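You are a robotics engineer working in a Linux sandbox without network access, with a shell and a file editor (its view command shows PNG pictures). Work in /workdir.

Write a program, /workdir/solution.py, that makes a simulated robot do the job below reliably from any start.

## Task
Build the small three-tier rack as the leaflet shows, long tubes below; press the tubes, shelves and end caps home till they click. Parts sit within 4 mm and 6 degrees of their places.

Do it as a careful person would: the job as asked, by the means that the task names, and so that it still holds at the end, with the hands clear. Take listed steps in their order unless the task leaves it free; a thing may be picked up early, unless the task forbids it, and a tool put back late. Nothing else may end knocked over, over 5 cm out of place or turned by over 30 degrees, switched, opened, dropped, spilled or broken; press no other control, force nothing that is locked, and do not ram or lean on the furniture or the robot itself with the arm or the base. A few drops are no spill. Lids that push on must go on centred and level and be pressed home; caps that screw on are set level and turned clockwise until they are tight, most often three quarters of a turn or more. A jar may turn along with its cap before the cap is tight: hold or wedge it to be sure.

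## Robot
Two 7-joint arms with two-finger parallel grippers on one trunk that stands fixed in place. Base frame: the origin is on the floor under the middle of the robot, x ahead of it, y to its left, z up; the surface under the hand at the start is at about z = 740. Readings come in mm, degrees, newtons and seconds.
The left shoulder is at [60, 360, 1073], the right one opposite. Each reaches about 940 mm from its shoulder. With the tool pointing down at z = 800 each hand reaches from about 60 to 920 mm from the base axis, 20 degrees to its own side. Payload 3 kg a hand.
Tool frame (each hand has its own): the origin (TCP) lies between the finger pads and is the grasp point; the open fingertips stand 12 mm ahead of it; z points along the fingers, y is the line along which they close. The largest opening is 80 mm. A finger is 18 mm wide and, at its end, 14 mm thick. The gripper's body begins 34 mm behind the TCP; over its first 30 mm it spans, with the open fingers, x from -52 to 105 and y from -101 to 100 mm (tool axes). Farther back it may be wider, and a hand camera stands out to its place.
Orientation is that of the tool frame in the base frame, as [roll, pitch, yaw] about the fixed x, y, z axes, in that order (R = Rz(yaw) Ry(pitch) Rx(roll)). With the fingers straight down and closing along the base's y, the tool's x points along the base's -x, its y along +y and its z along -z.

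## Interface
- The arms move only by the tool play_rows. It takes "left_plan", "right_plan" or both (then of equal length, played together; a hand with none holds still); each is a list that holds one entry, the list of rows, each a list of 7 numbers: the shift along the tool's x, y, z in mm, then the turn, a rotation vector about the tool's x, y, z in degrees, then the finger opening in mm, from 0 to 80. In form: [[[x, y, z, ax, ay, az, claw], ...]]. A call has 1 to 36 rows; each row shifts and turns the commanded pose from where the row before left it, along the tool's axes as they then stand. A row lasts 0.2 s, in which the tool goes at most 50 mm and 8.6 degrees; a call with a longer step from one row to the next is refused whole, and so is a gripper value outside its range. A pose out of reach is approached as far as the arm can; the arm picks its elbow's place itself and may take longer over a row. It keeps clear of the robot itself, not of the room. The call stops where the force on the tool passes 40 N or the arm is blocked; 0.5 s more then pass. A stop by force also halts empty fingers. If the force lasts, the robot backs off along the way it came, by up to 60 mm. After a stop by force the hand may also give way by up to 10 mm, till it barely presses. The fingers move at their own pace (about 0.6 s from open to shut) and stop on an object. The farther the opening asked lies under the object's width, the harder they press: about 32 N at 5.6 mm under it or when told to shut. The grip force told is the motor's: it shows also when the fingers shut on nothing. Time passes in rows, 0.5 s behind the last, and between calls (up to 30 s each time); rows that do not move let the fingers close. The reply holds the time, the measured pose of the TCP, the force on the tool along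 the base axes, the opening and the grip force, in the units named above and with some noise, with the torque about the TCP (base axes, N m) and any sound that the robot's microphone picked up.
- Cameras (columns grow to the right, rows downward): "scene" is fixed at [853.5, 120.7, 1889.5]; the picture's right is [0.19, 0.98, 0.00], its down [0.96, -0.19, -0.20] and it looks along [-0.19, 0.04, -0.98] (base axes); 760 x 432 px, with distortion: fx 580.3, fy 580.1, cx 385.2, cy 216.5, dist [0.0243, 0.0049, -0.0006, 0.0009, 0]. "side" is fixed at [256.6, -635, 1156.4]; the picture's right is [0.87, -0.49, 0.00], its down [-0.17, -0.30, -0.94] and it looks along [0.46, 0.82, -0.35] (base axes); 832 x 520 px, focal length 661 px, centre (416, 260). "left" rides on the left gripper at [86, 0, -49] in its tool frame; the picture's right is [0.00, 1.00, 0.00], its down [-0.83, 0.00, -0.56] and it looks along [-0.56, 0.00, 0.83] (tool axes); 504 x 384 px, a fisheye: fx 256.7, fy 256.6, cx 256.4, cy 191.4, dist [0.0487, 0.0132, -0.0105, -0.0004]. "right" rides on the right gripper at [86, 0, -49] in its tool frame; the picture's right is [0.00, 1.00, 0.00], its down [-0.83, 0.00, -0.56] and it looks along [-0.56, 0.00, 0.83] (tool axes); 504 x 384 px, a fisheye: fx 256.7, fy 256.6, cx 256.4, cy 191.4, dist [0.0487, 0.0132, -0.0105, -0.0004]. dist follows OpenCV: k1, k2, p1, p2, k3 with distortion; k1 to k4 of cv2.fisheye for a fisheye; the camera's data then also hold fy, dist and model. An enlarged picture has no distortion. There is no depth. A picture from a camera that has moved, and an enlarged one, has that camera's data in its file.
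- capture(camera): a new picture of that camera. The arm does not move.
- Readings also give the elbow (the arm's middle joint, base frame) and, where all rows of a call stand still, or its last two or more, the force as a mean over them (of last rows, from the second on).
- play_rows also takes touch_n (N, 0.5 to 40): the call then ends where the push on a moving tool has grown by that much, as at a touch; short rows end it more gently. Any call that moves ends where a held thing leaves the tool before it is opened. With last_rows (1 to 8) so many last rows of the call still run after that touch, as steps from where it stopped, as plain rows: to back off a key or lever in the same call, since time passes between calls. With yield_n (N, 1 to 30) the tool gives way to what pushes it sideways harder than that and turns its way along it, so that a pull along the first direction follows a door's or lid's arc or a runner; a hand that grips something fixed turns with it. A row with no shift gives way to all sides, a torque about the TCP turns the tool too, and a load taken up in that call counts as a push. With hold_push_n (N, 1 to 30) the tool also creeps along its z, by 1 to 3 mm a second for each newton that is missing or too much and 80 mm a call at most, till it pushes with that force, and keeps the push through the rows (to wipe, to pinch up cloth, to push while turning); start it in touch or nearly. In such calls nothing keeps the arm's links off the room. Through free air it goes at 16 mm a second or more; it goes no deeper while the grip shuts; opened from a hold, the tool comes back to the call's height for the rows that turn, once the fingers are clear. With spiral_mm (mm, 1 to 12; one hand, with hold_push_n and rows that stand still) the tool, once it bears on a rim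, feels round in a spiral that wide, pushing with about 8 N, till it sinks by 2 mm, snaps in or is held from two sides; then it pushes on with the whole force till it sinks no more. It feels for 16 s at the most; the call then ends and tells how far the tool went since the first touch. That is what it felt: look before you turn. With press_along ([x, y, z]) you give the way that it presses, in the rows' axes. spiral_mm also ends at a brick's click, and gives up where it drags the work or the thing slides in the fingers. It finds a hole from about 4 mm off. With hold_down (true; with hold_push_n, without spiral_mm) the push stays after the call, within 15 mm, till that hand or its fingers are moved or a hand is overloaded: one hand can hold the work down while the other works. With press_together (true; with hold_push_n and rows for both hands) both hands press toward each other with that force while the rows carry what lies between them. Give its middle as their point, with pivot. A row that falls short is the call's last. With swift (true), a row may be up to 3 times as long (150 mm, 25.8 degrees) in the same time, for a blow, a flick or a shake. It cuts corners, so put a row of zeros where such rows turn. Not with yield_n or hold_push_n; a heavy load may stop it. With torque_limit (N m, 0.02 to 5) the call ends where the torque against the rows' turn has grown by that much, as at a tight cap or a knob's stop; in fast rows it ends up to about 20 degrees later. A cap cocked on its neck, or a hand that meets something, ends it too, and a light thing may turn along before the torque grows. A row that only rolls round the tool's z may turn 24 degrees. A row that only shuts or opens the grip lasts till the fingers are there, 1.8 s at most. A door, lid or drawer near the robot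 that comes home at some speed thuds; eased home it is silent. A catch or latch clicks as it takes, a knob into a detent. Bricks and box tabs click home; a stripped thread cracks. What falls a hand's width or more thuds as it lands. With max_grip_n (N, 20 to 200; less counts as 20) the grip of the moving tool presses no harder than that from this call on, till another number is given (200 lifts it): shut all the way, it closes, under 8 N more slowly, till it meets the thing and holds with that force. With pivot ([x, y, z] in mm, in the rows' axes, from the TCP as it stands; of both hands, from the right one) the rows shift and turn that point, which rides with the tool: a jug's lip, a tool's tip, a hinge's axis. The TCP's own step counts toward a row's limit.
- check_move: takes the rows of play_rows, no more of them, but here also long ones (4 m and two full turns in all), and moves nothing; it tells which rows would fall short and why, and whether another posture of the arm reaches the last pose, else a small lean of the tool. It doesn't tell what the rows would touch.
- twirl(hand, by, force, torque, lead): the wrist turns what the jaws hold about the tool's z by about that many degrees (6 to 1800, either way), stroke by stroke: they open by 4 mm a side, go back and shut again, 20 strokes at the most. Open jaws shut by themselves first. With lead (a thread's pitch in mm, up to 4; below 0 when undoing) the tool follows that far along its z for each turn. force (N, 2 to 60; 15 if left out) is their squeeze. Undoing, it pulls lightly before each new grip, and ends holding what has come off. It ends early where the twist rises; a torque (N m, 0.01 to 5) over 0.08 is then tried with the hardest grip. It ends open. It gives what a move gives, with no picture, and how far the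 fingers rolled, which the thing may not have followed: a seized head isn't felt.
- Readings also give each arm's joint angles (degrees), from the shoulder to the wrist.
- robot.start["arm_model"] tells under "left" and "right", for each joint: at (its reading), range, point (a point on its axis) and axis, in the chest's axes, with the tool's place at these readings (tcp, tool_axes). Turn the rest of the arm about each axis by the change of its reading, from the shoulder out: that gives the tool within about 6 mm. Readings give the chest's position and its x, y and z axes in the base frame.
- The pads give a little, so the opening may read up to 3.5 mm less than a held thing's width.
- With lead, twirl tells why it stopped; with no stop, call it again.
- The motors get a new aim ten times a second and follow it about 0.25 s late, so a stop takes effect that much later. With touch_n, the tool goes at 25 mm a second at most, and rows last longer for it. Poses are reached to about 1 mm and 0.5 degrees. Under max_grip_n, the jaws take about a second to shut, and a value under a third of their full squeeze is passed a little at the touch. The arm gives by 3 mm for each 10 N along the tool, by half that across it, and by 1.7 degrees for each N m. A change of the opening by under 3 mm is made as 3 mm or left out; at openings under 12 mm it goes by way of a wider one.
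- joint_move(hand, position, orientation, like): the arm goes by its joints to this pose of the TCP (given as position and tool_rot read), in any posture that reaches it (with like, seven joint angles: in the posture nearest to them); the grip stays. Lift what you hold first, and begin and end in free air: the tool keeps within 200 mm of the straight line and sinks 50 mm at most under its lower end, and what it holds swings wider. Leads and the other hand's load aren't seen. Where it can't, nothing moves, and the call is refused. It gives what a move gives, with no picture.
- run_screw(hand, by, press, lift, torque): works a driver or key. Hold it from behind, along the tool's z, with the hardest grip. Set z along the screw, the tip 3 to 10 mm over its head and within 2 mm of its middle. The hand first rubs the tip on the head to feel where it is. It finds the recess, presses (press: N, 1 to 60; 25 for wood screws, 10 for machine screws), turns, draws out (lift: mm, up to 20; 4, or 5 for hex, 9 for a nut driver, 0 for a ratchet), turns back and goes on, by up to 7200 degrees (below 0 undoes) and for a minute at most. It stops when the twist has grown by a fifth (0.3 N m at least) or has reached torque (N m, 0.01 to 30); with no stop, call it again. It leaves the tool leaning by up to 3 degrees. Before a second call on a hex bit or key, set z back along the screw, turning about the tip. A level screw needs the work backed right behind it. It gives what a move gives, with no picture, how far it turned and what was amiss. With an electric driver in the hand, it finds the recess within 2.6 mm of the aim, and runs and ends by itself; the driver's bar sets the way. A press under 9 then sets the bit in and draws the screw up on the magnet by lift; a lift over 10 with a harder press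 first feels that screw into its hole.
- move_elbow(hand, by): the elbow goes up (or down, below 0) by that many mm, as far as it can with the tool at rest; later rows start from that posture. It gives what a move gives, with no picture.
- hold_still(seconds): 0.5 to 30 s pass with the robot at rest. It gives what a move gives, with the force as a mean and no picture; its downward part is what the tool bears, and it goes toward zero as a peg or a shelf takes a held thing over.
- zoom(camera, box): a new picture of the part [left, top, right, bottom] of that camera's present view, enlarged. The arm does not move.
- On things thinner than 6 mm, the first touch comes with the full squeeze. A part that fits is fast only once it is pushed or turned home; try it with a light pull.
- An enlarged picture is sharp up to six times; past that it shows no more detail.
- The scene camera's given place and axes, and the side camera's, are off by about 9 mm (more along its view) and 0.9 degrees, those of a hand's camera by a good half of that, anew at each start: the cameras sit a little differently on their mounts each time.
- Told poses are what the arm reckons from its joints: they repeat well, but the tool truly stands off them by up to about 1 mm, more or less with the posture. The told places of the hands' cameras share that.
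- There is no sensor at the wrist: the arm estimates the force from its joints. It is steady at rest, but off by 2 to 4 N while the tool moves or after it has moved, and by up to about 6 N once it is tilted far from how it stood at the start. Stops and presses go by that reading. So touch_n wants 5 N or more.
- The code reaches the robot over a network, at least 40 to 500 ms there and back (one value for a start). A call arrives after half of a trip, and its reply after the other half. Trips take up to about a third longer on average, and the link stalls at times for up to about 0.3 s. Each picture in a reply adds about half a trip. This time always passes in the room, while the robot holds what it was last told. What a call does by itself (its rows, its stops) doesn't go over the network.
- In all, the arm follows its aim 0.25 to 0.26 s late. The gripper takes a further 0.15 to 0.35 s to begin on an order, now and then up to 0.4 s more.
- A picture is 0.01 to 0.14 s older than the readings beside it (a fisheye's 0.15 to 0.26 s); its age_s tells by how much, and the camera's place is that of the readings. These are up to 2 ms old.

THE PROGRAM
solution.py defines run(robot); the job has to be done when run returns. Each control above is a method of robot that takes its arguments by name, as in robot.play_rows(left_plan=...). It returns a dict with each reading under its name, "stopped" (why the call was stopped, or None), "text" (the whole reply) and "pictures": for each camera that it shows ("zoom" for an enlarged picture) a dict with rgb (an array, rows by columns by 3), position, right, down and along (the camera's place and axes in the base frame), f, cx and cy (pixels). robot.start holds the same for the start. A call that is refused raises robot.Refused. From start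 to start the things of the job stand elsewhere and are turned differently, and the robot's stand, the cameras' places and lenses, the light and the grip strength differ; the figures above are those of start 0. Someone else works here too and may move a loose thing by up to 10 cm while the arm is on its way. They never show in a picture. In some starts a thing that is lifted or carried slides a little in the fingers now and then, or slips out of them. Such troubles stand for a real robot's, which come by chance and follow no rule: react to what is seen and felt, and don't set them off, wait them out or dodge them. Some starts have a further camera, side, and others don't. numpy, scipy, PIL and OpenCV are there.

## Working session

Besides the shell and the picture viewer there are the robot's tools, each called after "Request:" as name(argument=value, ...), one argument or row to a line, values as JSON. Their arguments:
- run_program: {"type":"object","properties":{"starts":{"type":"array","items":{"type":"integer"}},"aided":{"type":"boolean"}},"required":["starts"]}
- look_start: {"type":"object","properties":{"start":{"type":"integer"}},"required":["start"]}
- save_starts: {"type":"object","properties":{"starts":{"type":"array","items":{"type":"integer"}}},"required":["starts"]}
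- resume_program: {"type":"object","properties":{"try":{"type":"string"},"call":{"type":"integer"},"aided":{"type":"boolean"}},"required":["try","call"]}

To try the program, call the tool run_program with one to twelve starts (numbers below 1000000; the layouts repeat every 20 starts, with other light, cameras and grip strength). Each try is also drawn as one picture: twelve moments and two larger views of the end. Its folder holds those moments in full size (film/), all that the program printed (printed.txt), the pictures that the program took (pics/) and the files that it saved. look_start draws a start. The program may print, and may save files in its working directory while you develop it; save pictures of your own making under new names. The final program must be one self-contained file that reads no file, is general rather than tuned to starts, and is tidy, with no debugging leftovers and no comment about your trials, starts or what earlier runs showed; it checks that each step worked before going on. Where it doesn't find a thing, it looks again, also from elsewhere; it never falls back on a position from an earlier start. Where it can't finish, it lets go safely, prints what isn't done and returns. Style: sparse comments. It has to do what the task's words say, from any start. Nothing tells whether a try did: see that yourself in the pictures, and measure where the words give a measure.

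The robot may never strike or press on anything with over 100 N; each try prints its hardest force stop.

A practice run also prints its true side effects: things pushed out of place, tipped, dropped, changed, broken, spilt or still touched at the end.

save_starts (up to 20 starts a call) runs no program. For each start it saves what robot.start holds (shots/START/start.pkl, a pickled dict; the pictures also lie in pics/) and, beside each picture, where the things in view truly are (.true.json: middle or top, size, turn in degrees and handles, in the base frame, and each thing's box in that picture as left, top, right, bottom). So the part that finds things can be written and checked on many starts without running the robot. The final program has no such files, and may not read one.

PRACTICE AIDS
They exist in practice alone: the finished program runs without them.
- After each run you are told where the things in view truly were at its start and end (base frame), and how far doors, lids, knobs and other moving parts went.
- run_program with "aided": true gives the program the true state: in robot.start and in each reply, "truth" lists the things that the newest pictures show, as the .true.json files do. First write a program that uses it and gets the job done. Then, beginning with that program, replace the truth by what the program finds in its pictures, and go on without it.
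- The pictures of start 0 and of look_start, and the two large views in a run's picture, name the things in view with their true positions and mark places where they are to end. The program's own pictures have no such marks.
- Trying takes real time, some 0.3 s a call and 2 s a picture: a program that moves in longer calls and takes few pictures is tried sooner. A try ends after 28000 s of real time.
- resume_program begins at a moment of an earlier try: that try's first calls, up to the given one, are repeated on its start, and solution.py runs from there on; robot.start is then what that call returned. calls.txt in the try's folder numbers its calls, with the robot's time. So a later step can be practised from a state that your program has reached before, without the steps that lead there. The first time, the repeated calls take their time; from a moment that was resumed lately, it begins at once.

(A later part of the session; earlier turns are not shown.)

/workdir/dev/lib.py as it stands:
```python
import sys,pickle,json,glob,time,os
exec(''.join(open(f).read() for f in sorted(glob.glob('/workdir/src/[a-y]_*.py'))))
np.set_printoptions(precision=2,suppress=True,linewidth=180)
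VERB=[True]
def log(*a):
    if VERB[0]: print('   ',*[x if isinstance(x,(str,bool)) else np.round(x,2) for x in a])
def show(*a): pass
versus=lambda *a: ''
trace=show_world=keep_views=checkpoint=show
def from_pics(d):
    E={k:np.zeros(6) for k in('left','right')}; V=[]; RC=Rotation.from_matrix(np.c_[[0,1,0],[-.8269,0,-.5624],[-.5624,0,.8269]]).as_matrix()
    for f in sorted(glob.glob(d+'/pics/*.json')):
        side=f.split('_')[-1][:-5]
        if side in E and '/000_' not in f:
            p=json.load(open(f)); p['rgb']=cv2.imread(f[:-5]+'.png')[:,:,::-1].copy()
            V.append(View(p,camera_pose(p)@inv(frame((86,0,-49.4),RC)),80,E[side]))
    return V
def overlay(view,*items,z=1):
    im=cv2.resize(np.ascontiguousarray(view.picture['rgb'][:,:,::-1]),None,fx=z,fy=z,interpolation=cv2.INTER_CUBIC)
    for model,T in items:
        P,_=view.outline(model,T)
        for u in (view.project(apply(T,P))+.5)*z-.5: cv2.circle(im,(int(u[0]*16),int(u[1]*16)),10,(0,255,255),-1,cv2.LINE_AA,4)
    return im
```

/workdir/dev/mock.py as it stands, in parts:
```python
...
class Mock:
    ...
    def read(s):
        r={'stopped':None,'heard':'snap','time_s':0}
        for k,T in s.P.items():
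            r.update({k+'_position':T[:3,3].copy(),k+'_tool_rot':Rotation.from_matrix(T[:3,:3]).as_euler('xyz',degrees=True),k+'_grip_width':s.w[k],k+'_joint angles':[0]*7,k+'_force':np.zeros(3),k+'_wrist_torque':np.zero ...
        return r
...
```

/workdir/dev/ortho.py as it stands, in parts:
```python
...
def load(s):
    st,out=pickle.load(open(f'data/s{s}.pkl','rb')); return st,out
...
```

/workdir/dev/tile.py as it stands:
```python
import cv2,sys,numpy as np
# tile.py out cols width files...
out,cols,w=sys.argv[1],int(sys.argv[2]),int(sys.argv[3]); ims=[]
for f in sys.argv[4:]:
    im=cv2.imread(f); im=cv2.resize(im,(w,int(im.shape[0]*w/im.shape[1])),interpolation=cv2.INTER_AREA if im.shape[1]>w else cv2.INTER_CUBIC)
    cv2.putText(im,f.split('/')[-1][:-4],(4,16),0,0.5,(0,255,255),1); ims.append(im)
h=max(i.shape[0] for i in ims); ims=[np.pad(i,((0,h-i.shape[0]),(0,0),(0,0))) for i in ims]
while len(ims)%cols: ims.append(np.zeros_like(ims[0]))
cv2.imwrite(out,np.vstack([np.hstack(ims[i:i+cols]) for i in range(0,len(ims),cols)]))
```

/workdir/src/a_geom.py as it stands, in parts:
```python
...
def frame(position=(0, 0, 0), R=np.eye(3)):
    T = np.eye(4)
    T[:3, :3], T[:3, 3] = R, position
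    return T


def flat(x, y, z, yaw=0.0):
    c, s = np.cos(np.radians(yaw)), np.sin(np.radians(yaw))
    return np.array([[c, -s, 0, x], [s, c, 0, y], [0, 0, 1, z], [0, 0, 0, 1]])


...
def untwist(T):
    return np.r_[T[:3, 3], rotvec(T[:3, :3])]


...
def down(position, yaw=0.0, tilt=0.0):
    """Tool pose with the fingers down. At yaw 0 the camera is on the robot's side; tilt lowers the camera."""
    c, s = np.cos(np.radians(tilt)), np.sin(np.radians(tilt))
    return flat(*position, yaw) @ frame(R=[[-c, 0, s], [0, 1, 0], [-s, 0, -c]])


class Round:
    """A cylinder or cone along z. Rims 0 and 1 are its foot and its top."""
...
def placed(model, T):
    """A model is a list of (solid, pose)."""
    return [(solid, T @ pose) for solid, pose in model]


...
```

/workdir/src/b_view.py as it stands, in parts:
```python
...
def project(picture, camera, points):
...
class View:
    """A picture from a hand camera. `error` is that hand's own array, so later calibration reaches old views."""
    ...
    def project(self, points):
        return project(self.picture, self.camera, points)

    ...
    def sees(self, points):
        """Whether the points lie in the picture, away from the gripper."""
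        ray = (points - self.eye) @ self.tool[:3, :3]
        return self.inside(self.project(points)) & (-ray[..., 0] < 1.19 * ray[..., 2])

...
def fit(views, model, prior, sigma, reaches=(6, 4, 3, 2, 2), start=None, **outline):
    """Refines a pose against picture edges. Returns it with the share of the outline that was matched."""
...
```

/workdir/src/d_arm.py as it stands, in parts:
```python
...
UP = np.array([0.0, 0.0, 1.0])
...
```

View /workdir/v/t.png

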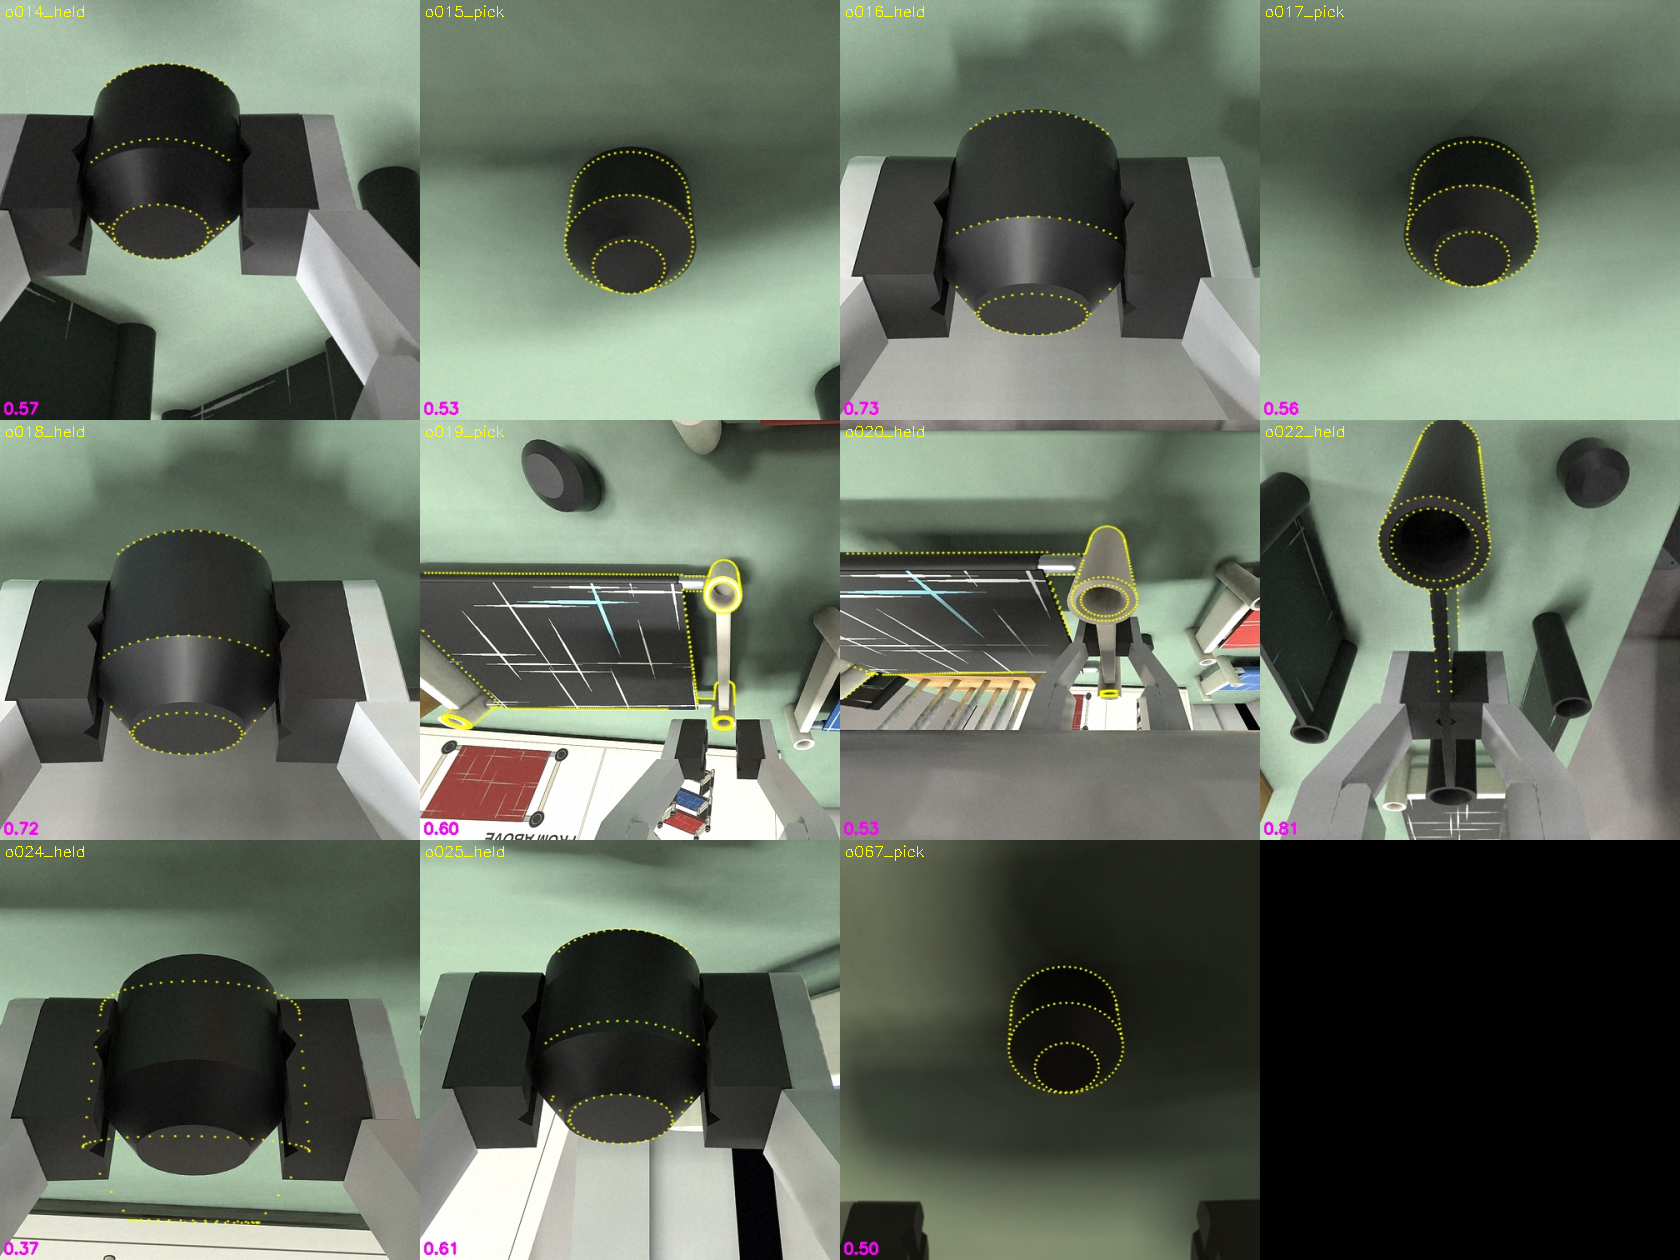

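```bash
cd /workdir && cat >> dev/lib.py <<'EOF'
def cases(runs,tag,name):
    """saved (view, T, logline) for pictures of that tag whose log line mentions name"""
    out=[]
    for d in sorted(sum((glob.glob('/workdir/runs/'+r) for r in runs.split()),[])):
        L=open(d+'/log.txt').read().splitlines()
        for i,l in enumerate(L):
            if ' pic o' in l and l.endswith(tag):
                line=L[i-1] if tag=='held' else L[i+1]
                f=d+'/'+l.split()[-1]+'.pkl'
                if name in line and os.path.exists(f):
                    p,tool,err,half,Ts=pickle.load(open(f,'rb')); v=View(p,tool,2*abs(half+15),err); v.file=f[14:-4]; v.after=L[i+1]; out.append((v,Ts[0],line))
    return out
EOF
cat > /tmp/cap.py <<'EOF'
exec(open('/workdir/dev/lib.py').read())
print([t for t in json.load(open('/workdir/shots/0/pics/000_scene.true.json'))['things'] if 'cap' in t['name']])
P=cases('028_*','pick','end cap'); H=cases('028_*','held','end cap'); print(len(P),len(H), H[0][0].gripper[1][0].lo,H[0][0].gripper[1][0].hi)
def mk(R,s,r,h,z0): return [(Round(s-z0,R),flat(0,0,z0)),(Round(h-s,R,r,rims=(1,)),flat(0,0,s))]
import re
def score(p,verb=False):
    m=mk(*p); q=[]; q2=[]
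    for v,T,l in P[::2]:
        T2,a=fit([v],m,flat(*T[:2,3],740),(3,3,.2,.02,.02,.01),(6,4,2,2)); q.append(a)
    return np.mean(q)
p=np.array([12,14,6.5,20,0.]); best=score(p); print(best)
for it in range(2):
  for k in range(5):
    for d in (.5,-.5):
        while True:
            p2=p.copy(); p2[k]+=d/(it+1); s=score(p2)
            if s>best+.002: p,best=p2,s; print(p,best)
            else: break
EOF
OMP_NUM_THREADS=1 python3 /tmp/cap.py
```

```text
[{'name': 'end cap', 'centre': [553.0, 343.0, 750.0], 'size': [24.0, 24.0, 20.0], 'yaw': 179.0, 'tilt': 0, 'foot_top_z': [740.0, 760.0], 'box': [456, 156, 468, 169]}]
17 26 [-10.  -26.5 -12. ] [ 10.  -11.5  12. ]
0.5449700189961327
[12.  14.5  6.5 20.   0. ] 0.587133612897661
[12.  14.5  7.  20.   0. ] 0.7127171026335822
[12.  14.5  7.  20.  -0.5] 0.7250804636213515
```

```bash
cd /workdir && cat > /tmp/cap2.py <<'EOF'
exec(open('/tmp/cap.py').read().split('p=np.array([12,14')[0])
import re
def nominal(v,T,l):
    # undo: stored T = tool @ delta ; taken unknown -> use the nominal grasp
    return None
for p in [(12,14.5,7,20,0),(12,15,7,20,0),(12,15,7.2,20,0),(12,14.5,7.2,20,0),(12.2,14.7,7.2,20,0),(12,14,7.2,20,0)]:
    m=mk(*p); out=[]
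    for v,T,l in H:
        up=v.tool[:3,:3].T@UP; tilt=np.degrees(np.arctan2(up[0],-up[2])); tilt=0 if abs(tilt)<6 else 8*np.sign(tilt) if abs(tilt)<12 else 0
        taken=inv(down((0,0,15),0,-tilt))
        mm=placed(m,taken)
        r=[fit([v],mm,v.tool,(2,.7,2,.7,2,.5),R,start=v.tool@frame((dx,0,0))) for R in [(12,8,5,3,2,2)] for dx in (0,)]
        T2,q=max(r,key=lambda x:x[1]); out.append([q,*untwist(inv(v.tool)@T2)[[0,2,4]]])
    out=np.array(out); print(p,round(score(p),3),np.median(out,0),np.percentile(out[:,0],10),np.median(abs(out-np.median(out,0)),0))
EOF
OMP_NUM_THREADS=1 python3 /tmp/cap2.py | tail -6
```

```text
(12, 14.5, 7, 20, 0) 0.713 [ 0.62  0.06 -0.5   0.63] 0.3458820879459381 [0.03 0.43 0.23 0.33]
(12, 15, 7, 20, 0) 0.703 [ 0.67  0.23 -0.44 -0.05] 0.4849684536457062 [0.04 0.48 0.19 0.43]
(12, 15, 7.2, 20, 0) 0.708 [ 0.65  0.09 -0.23 -0.04] 0.5641795694828033 [0.03 0.58 0.22 0.26]
(12, 14.5, 7.2, 20, 0) 0.667 [ 0.64  0.01 -0.29  1.03] 0.4685061275959015 [0.04 0.51 0.19 0.39]
(12.2, 14.7, 7.2, 20, 0) 0.628 [ 0.66 -0.38 -0.09  0.77] 0.4335598945617676 [0.04 0.5  0.25 0.28]
(12, 14, 7.2, 20, 0) 0.546 [ 0.55  0.02 -0.27  0.54] 0.42044320702552795 [0.03 0.51 0.24 0.32]
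```

```bash
cd /workdir && sed -i 's/CAP = Kind("end cap", .*/CAP = Kind("end cap", [(Round(15, 12), HERE), (Round(5, 12, 7.2, rims=(1,)), flat(0, 0, 15))], (24, 24, 20), dark=True)/' src/a_geom.py && cat > /tmp/sv.py <<'EOF'
exec(open('/workdir/dev/lib.py').read())
f=sorted(glob.glob('/workdir/runs/028_start60/survey*.pkl'))[-1]; V,E,T=pickle.load(open(f,'rb')); ims=[]
for p,tool,e in V:
    v=View(p,tool,42,E[e]); uv=v.project(np.array([613,228,750.]))
    if v.sees(np.array([613,228,750.])):
        c=cv2.getRectSubPix(np.ascontiguousarray(p['rgb'][:,:,::-1]),(90,90),tuple(map(float,uv))); ims.append(cv2.resize(c,None,fx=4,fy=4,interpolation=cv2.INTER_CUBIC))
cv2.imwrite('/workdir/v/t.png',np.hstack(ims[:4]))
EOF
python3 /tmp/sv.py; ls runs/028_start60/film
```

```text
00_0s.png
01_23s.png
02_70s.png
03_120s.png
04_151s.png
05_195s.png
06_270s.png
07_335s.png
08_421s.png
09_519s.png
10_715s.png
11_802s.png
```

View /workdir/v/t.png

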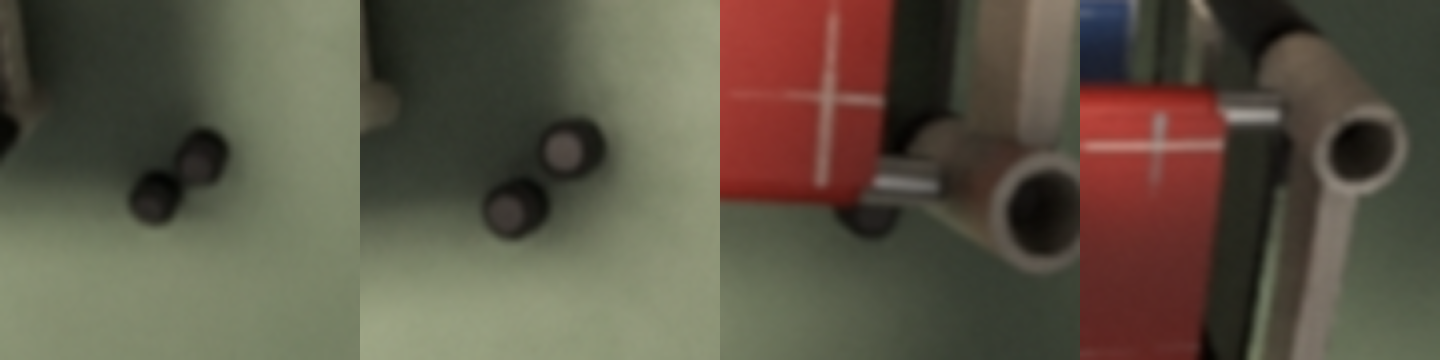

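View /workdir/runs/028_start60/film.png

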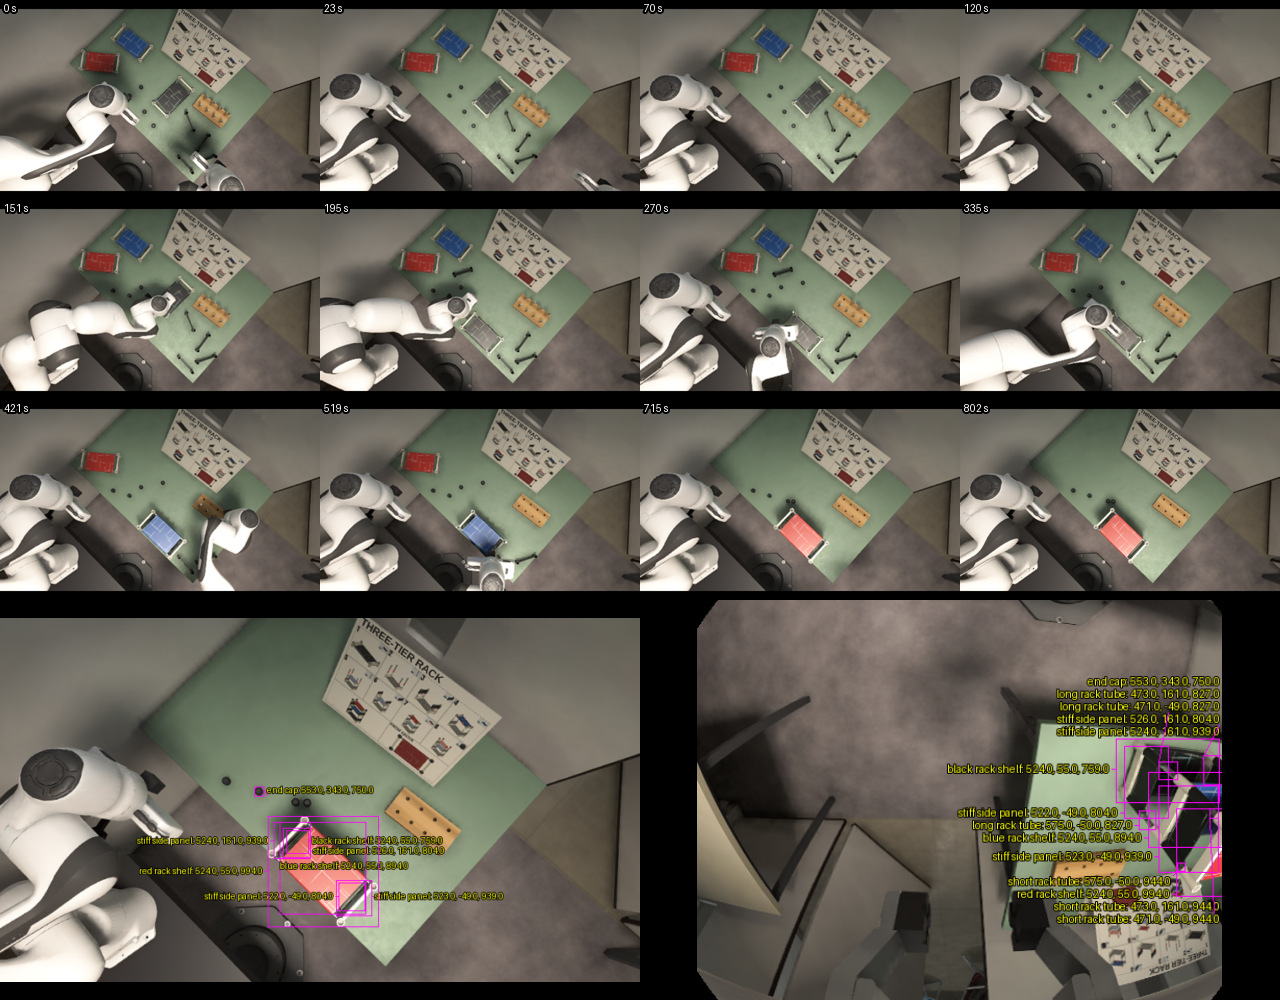

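```bash
cd /workdir && python3 - <<'EOF'
import pickle,json,numpy as np
S=pickle.load(open('shots/0/start.pkl','rb')); np.set_printoptions(precision=2,suppress=True,linewidth=200)
for k in ('left','right'):
    m=S['arm_model'][k]
    for kk,v in m.items(): print(k,kk,np.array(v).tolist())
EOF
python3 dev/tile.py v/t.png 2 800 runs/028_start60/film/04_151s.png runs/028_start60/film/06_270s.png runs/028_start60/film/08_421s.png shots/0/pics/000_side.png
```

```text
left at [1.42, -1.37, 4.9, 115.84, 0.12, 65.52, 6.31]
left range [[-164.0, 164.0], [-99.0, 99.0], [-164.0, 164.0], [6.0, 174.0], [-164.0, 164.0], [-33.0, 179.0], [-209.0, 119.0]]
left point [[60.0, 360.0, 0.0], [60.0, 360.0, 0.0], [52.4, 360.2, 315.9], [134.4, 351.1, 317.9], [515.8, 309.0, 233.9], [515.8, 309.0, 233.9], [603.2, 299.4, 126.9]]
left axis [[0.0, 0.0, -1.0], [0.0248, 0.9997, 0.0], [0.024, -0.0006, -0.9997], [0.1101, 0.9939, 0.002], [-0.9047, 0.0994, 0.4143], [0.1093, 0.994, 0.0001], [0.0, -0.0001, 1.0]]
left slides [False, False, False, False, False, False, False]
left tcp [603.2, 299.4, 26.9]
left tool_axes [[-1.0, -0.0007, 0.0], [-0.0007, 1.0, 0.0001], [0.0, 0.0001, -1.0]]
right at [7.86, -3.34, 4.93, 128.02, 0.32, 55.36, 12.54]
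right range [[-164.0, 164.0], [-99.0, 99.0], [-164.0, 164.0], [6.0, 174.0], [-164.0, 164.0], [-33.0, 179.0], [-209.0, 119.0]]
right point [[60.0, -360.0, 0.0], [60.0, -360.0, 0.0], [41.7, -362.5, 315.5], [122.1, -344.3, 320.3], [475.9, -264.7, 169.5], [475.9, -264.7, 169.5], [561.7, -245.6, 62.4]]
right axis [[0.0, 0.0, 1.0], [-0.1368, 0.9906, 0.0], [-0.0578, -0.008, 0.9983], [-0.2214, 0.9752, -0.005], [0.8024, 0.1792, -0.5692], [-0.2182, 0.9759, -0.0004], [-0.0008, -0.0006, -1.0]]
right slides [False, False, False, False, False, False, False]
right tcp [561.6, -245.6, -37.6]
right tool_axes [[-1.0, -0.0011, 0.0008], [-0.0011, 1.0, -0.0006], [-0.0008, -0.0006, -1.0]]
```

View /workdir/v/t.png

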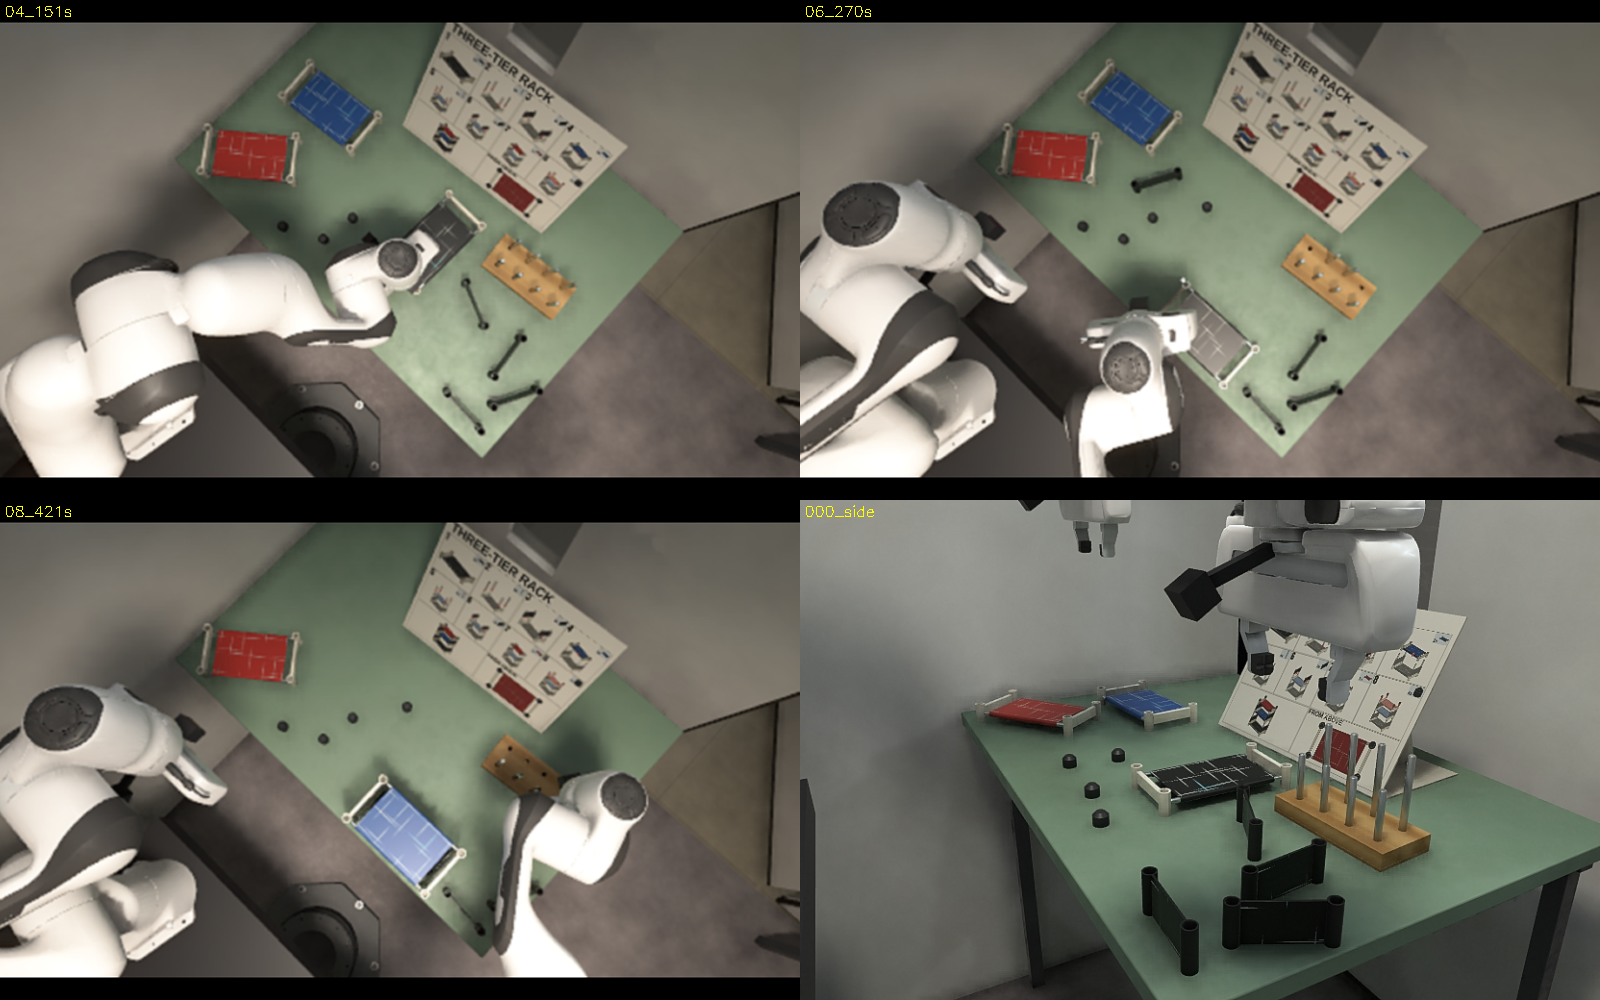

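```bash
cd /workdir && grep -h '\] down' runs/028_*/log.txt | cut -c1-150; grep -hE '\] (press|pressed|level) ' runs/028_*/log.txt | awk '{print $2,$3}' | sed -E 's/level .*/level/' | sort | uniq -c; grep -hE '\] short ' runs/028_*/log.txt | awk '{printf "%s ",$3}'; echo; grep -hE '\] seen ' runs/028_*/log.txt | awk '{k=$3; a[k]=a[k]" "$5} END{for(k in a) print k,a[k]}';  grep -hE '\] rack ' runs/028_*/log.txt | awk '{print $3}' | sort -n | head -8 | tr '\n' ' '; python3 dev/tile.py v/t.png 4 400 $(ls runs/028_start{60,73}/*down.jpg)
```

```text
[348|291] down [0.84 0.77 0.62 0.54 0.51 0.46 0.44 0.4  0.36 0.34] -0.31 T[0.  0.9 0.3] tilt 0/0.0 dyaw 0
[378|315] down [0.73 0.6  0.44 0.46 0.42 0.41 0.4  0.38 0.39 0.27] 0.2 T[ 0.7 -0.1 -0.2] tilt 0/0.0 dyaw -0
[551|440] down [0.65 0.46 0.47] 0.11 T[ 0.2 -0.4 -0.1] tilt 0/0.0 dyaw -1
[579|463] down [0.73 0.44 0.43] 0.03 T[ 1.1 -0.2 -0. ] tilt 0/0.0 dyaw -0
[484|387] down [0.82 0.67 0.6  0.52 0.54 0.49 0.48 0.44 0.36 0.33] 0.51 T[ 0.9 -1.1 -0.5] tilt 0/0.0 dyaw 1
[519|413] down [0.78 0.64 0.6  0.43 0.41 0.44 0.39 0.4  0.37 0.33] 0.49 T[ 0.9 -1.2 -0.5] tilt 0/0.0 dyaw 1
[376|326] down [0.71 0.55 0.49 0.47 0.45 0.41 0.4  0.37 0.31 0.3 ] -0.6 T[-0.8  0.4  0.6] tilt 0/0.0 dyaw 0
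[408|349] down [0.89 0.76 0.65 0.59 0.54 0.5  0.46 0.41 0.37 0.35] -0.0 T[-0.2 -0.3  0. ] tilt 0/0.0 dyaw 0
[506|392] down [0.79 0.63 0.55 0.53 0.48 0.43 0.41 0.36 0.32 0.32] 0.08 T[ 0.5  1.  -0.1] tilt 0/0.0 dyaw -0
[540|418] down [0.76 0.62 0.51 0.43 0.38 0.35 0.28 0.25 0.24 0.22] -0.09 T[0.1 0.3 0.1] tilt 0/0.0 dyaw -0
[784|611] down [0.36 0.19 0.16] 0.18 T[ 0.   0.4 -0.2] tilt 0/0.0 dyaw -0
[821|637] down [0.8  0.59 0.52] -0.06 T[-0.6  0.6  0.1] tilt 0/0.0 dyaw 0
      6 level
     35 press True
      6 pressed True
-0.65 -0.04 -0.08 0.24 1.15 0.86 0.03 0.12 0.74 0.13 0.22 0.2 -0.26 0.22 0.51 0.21 0.37 0.58 1.14 1.39 0.59 0.14 0.22 0.54 -0.08 -0.33 -0.14 0.4 1.05 1.09 0.2 0.01 -0.04 0.38 0.4 -0.14 -0.4 0.36 0.07 1.52 1.09 0.77 0.56 0.36 0.2 0.26 -0.7 -0.61 0.49 5.21 5.31 1.08 3.37 3.13 3.29 4.43 4.74 4.47 1.26 0.39 0.71 
side  0.86 0.77 0.71 0.84 0.83 0.85 0.8 0.8 0.82 0.78 0.88 0.88 0.84 0.0 0.0 0.0 0.0 0.63 0.84 0.9 0.84 0.85 0.0 0.91 0.8
end  0.57 0.65 0.5 0.56 0.73 0.53 0.56 0.59 0.67 0.69 0.68 0.69 0.73 0.72 0.72 0.73 0.7
red  0.77 0.86
short  0.73 0.75 0.78 0.7 0.93 0.92 0.85 0.24 0.19 0.24 0.84 0.84 0.8 0.75 0.84 0.69 0.66 0.75
long  0.75 0.69 0.77 0.81 0.65 0.54 0.54 0.56 0.84 0.8 0.81 0.71 0.58 0.37 0.61 0.59 0.69
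black  0.69 0.6 0.84 0.83
blue  0.67 0.8 0.13 0.82 0.85
0.56 0.6 0.61 0.61 0.63 0.65 0.65 0.66 
```

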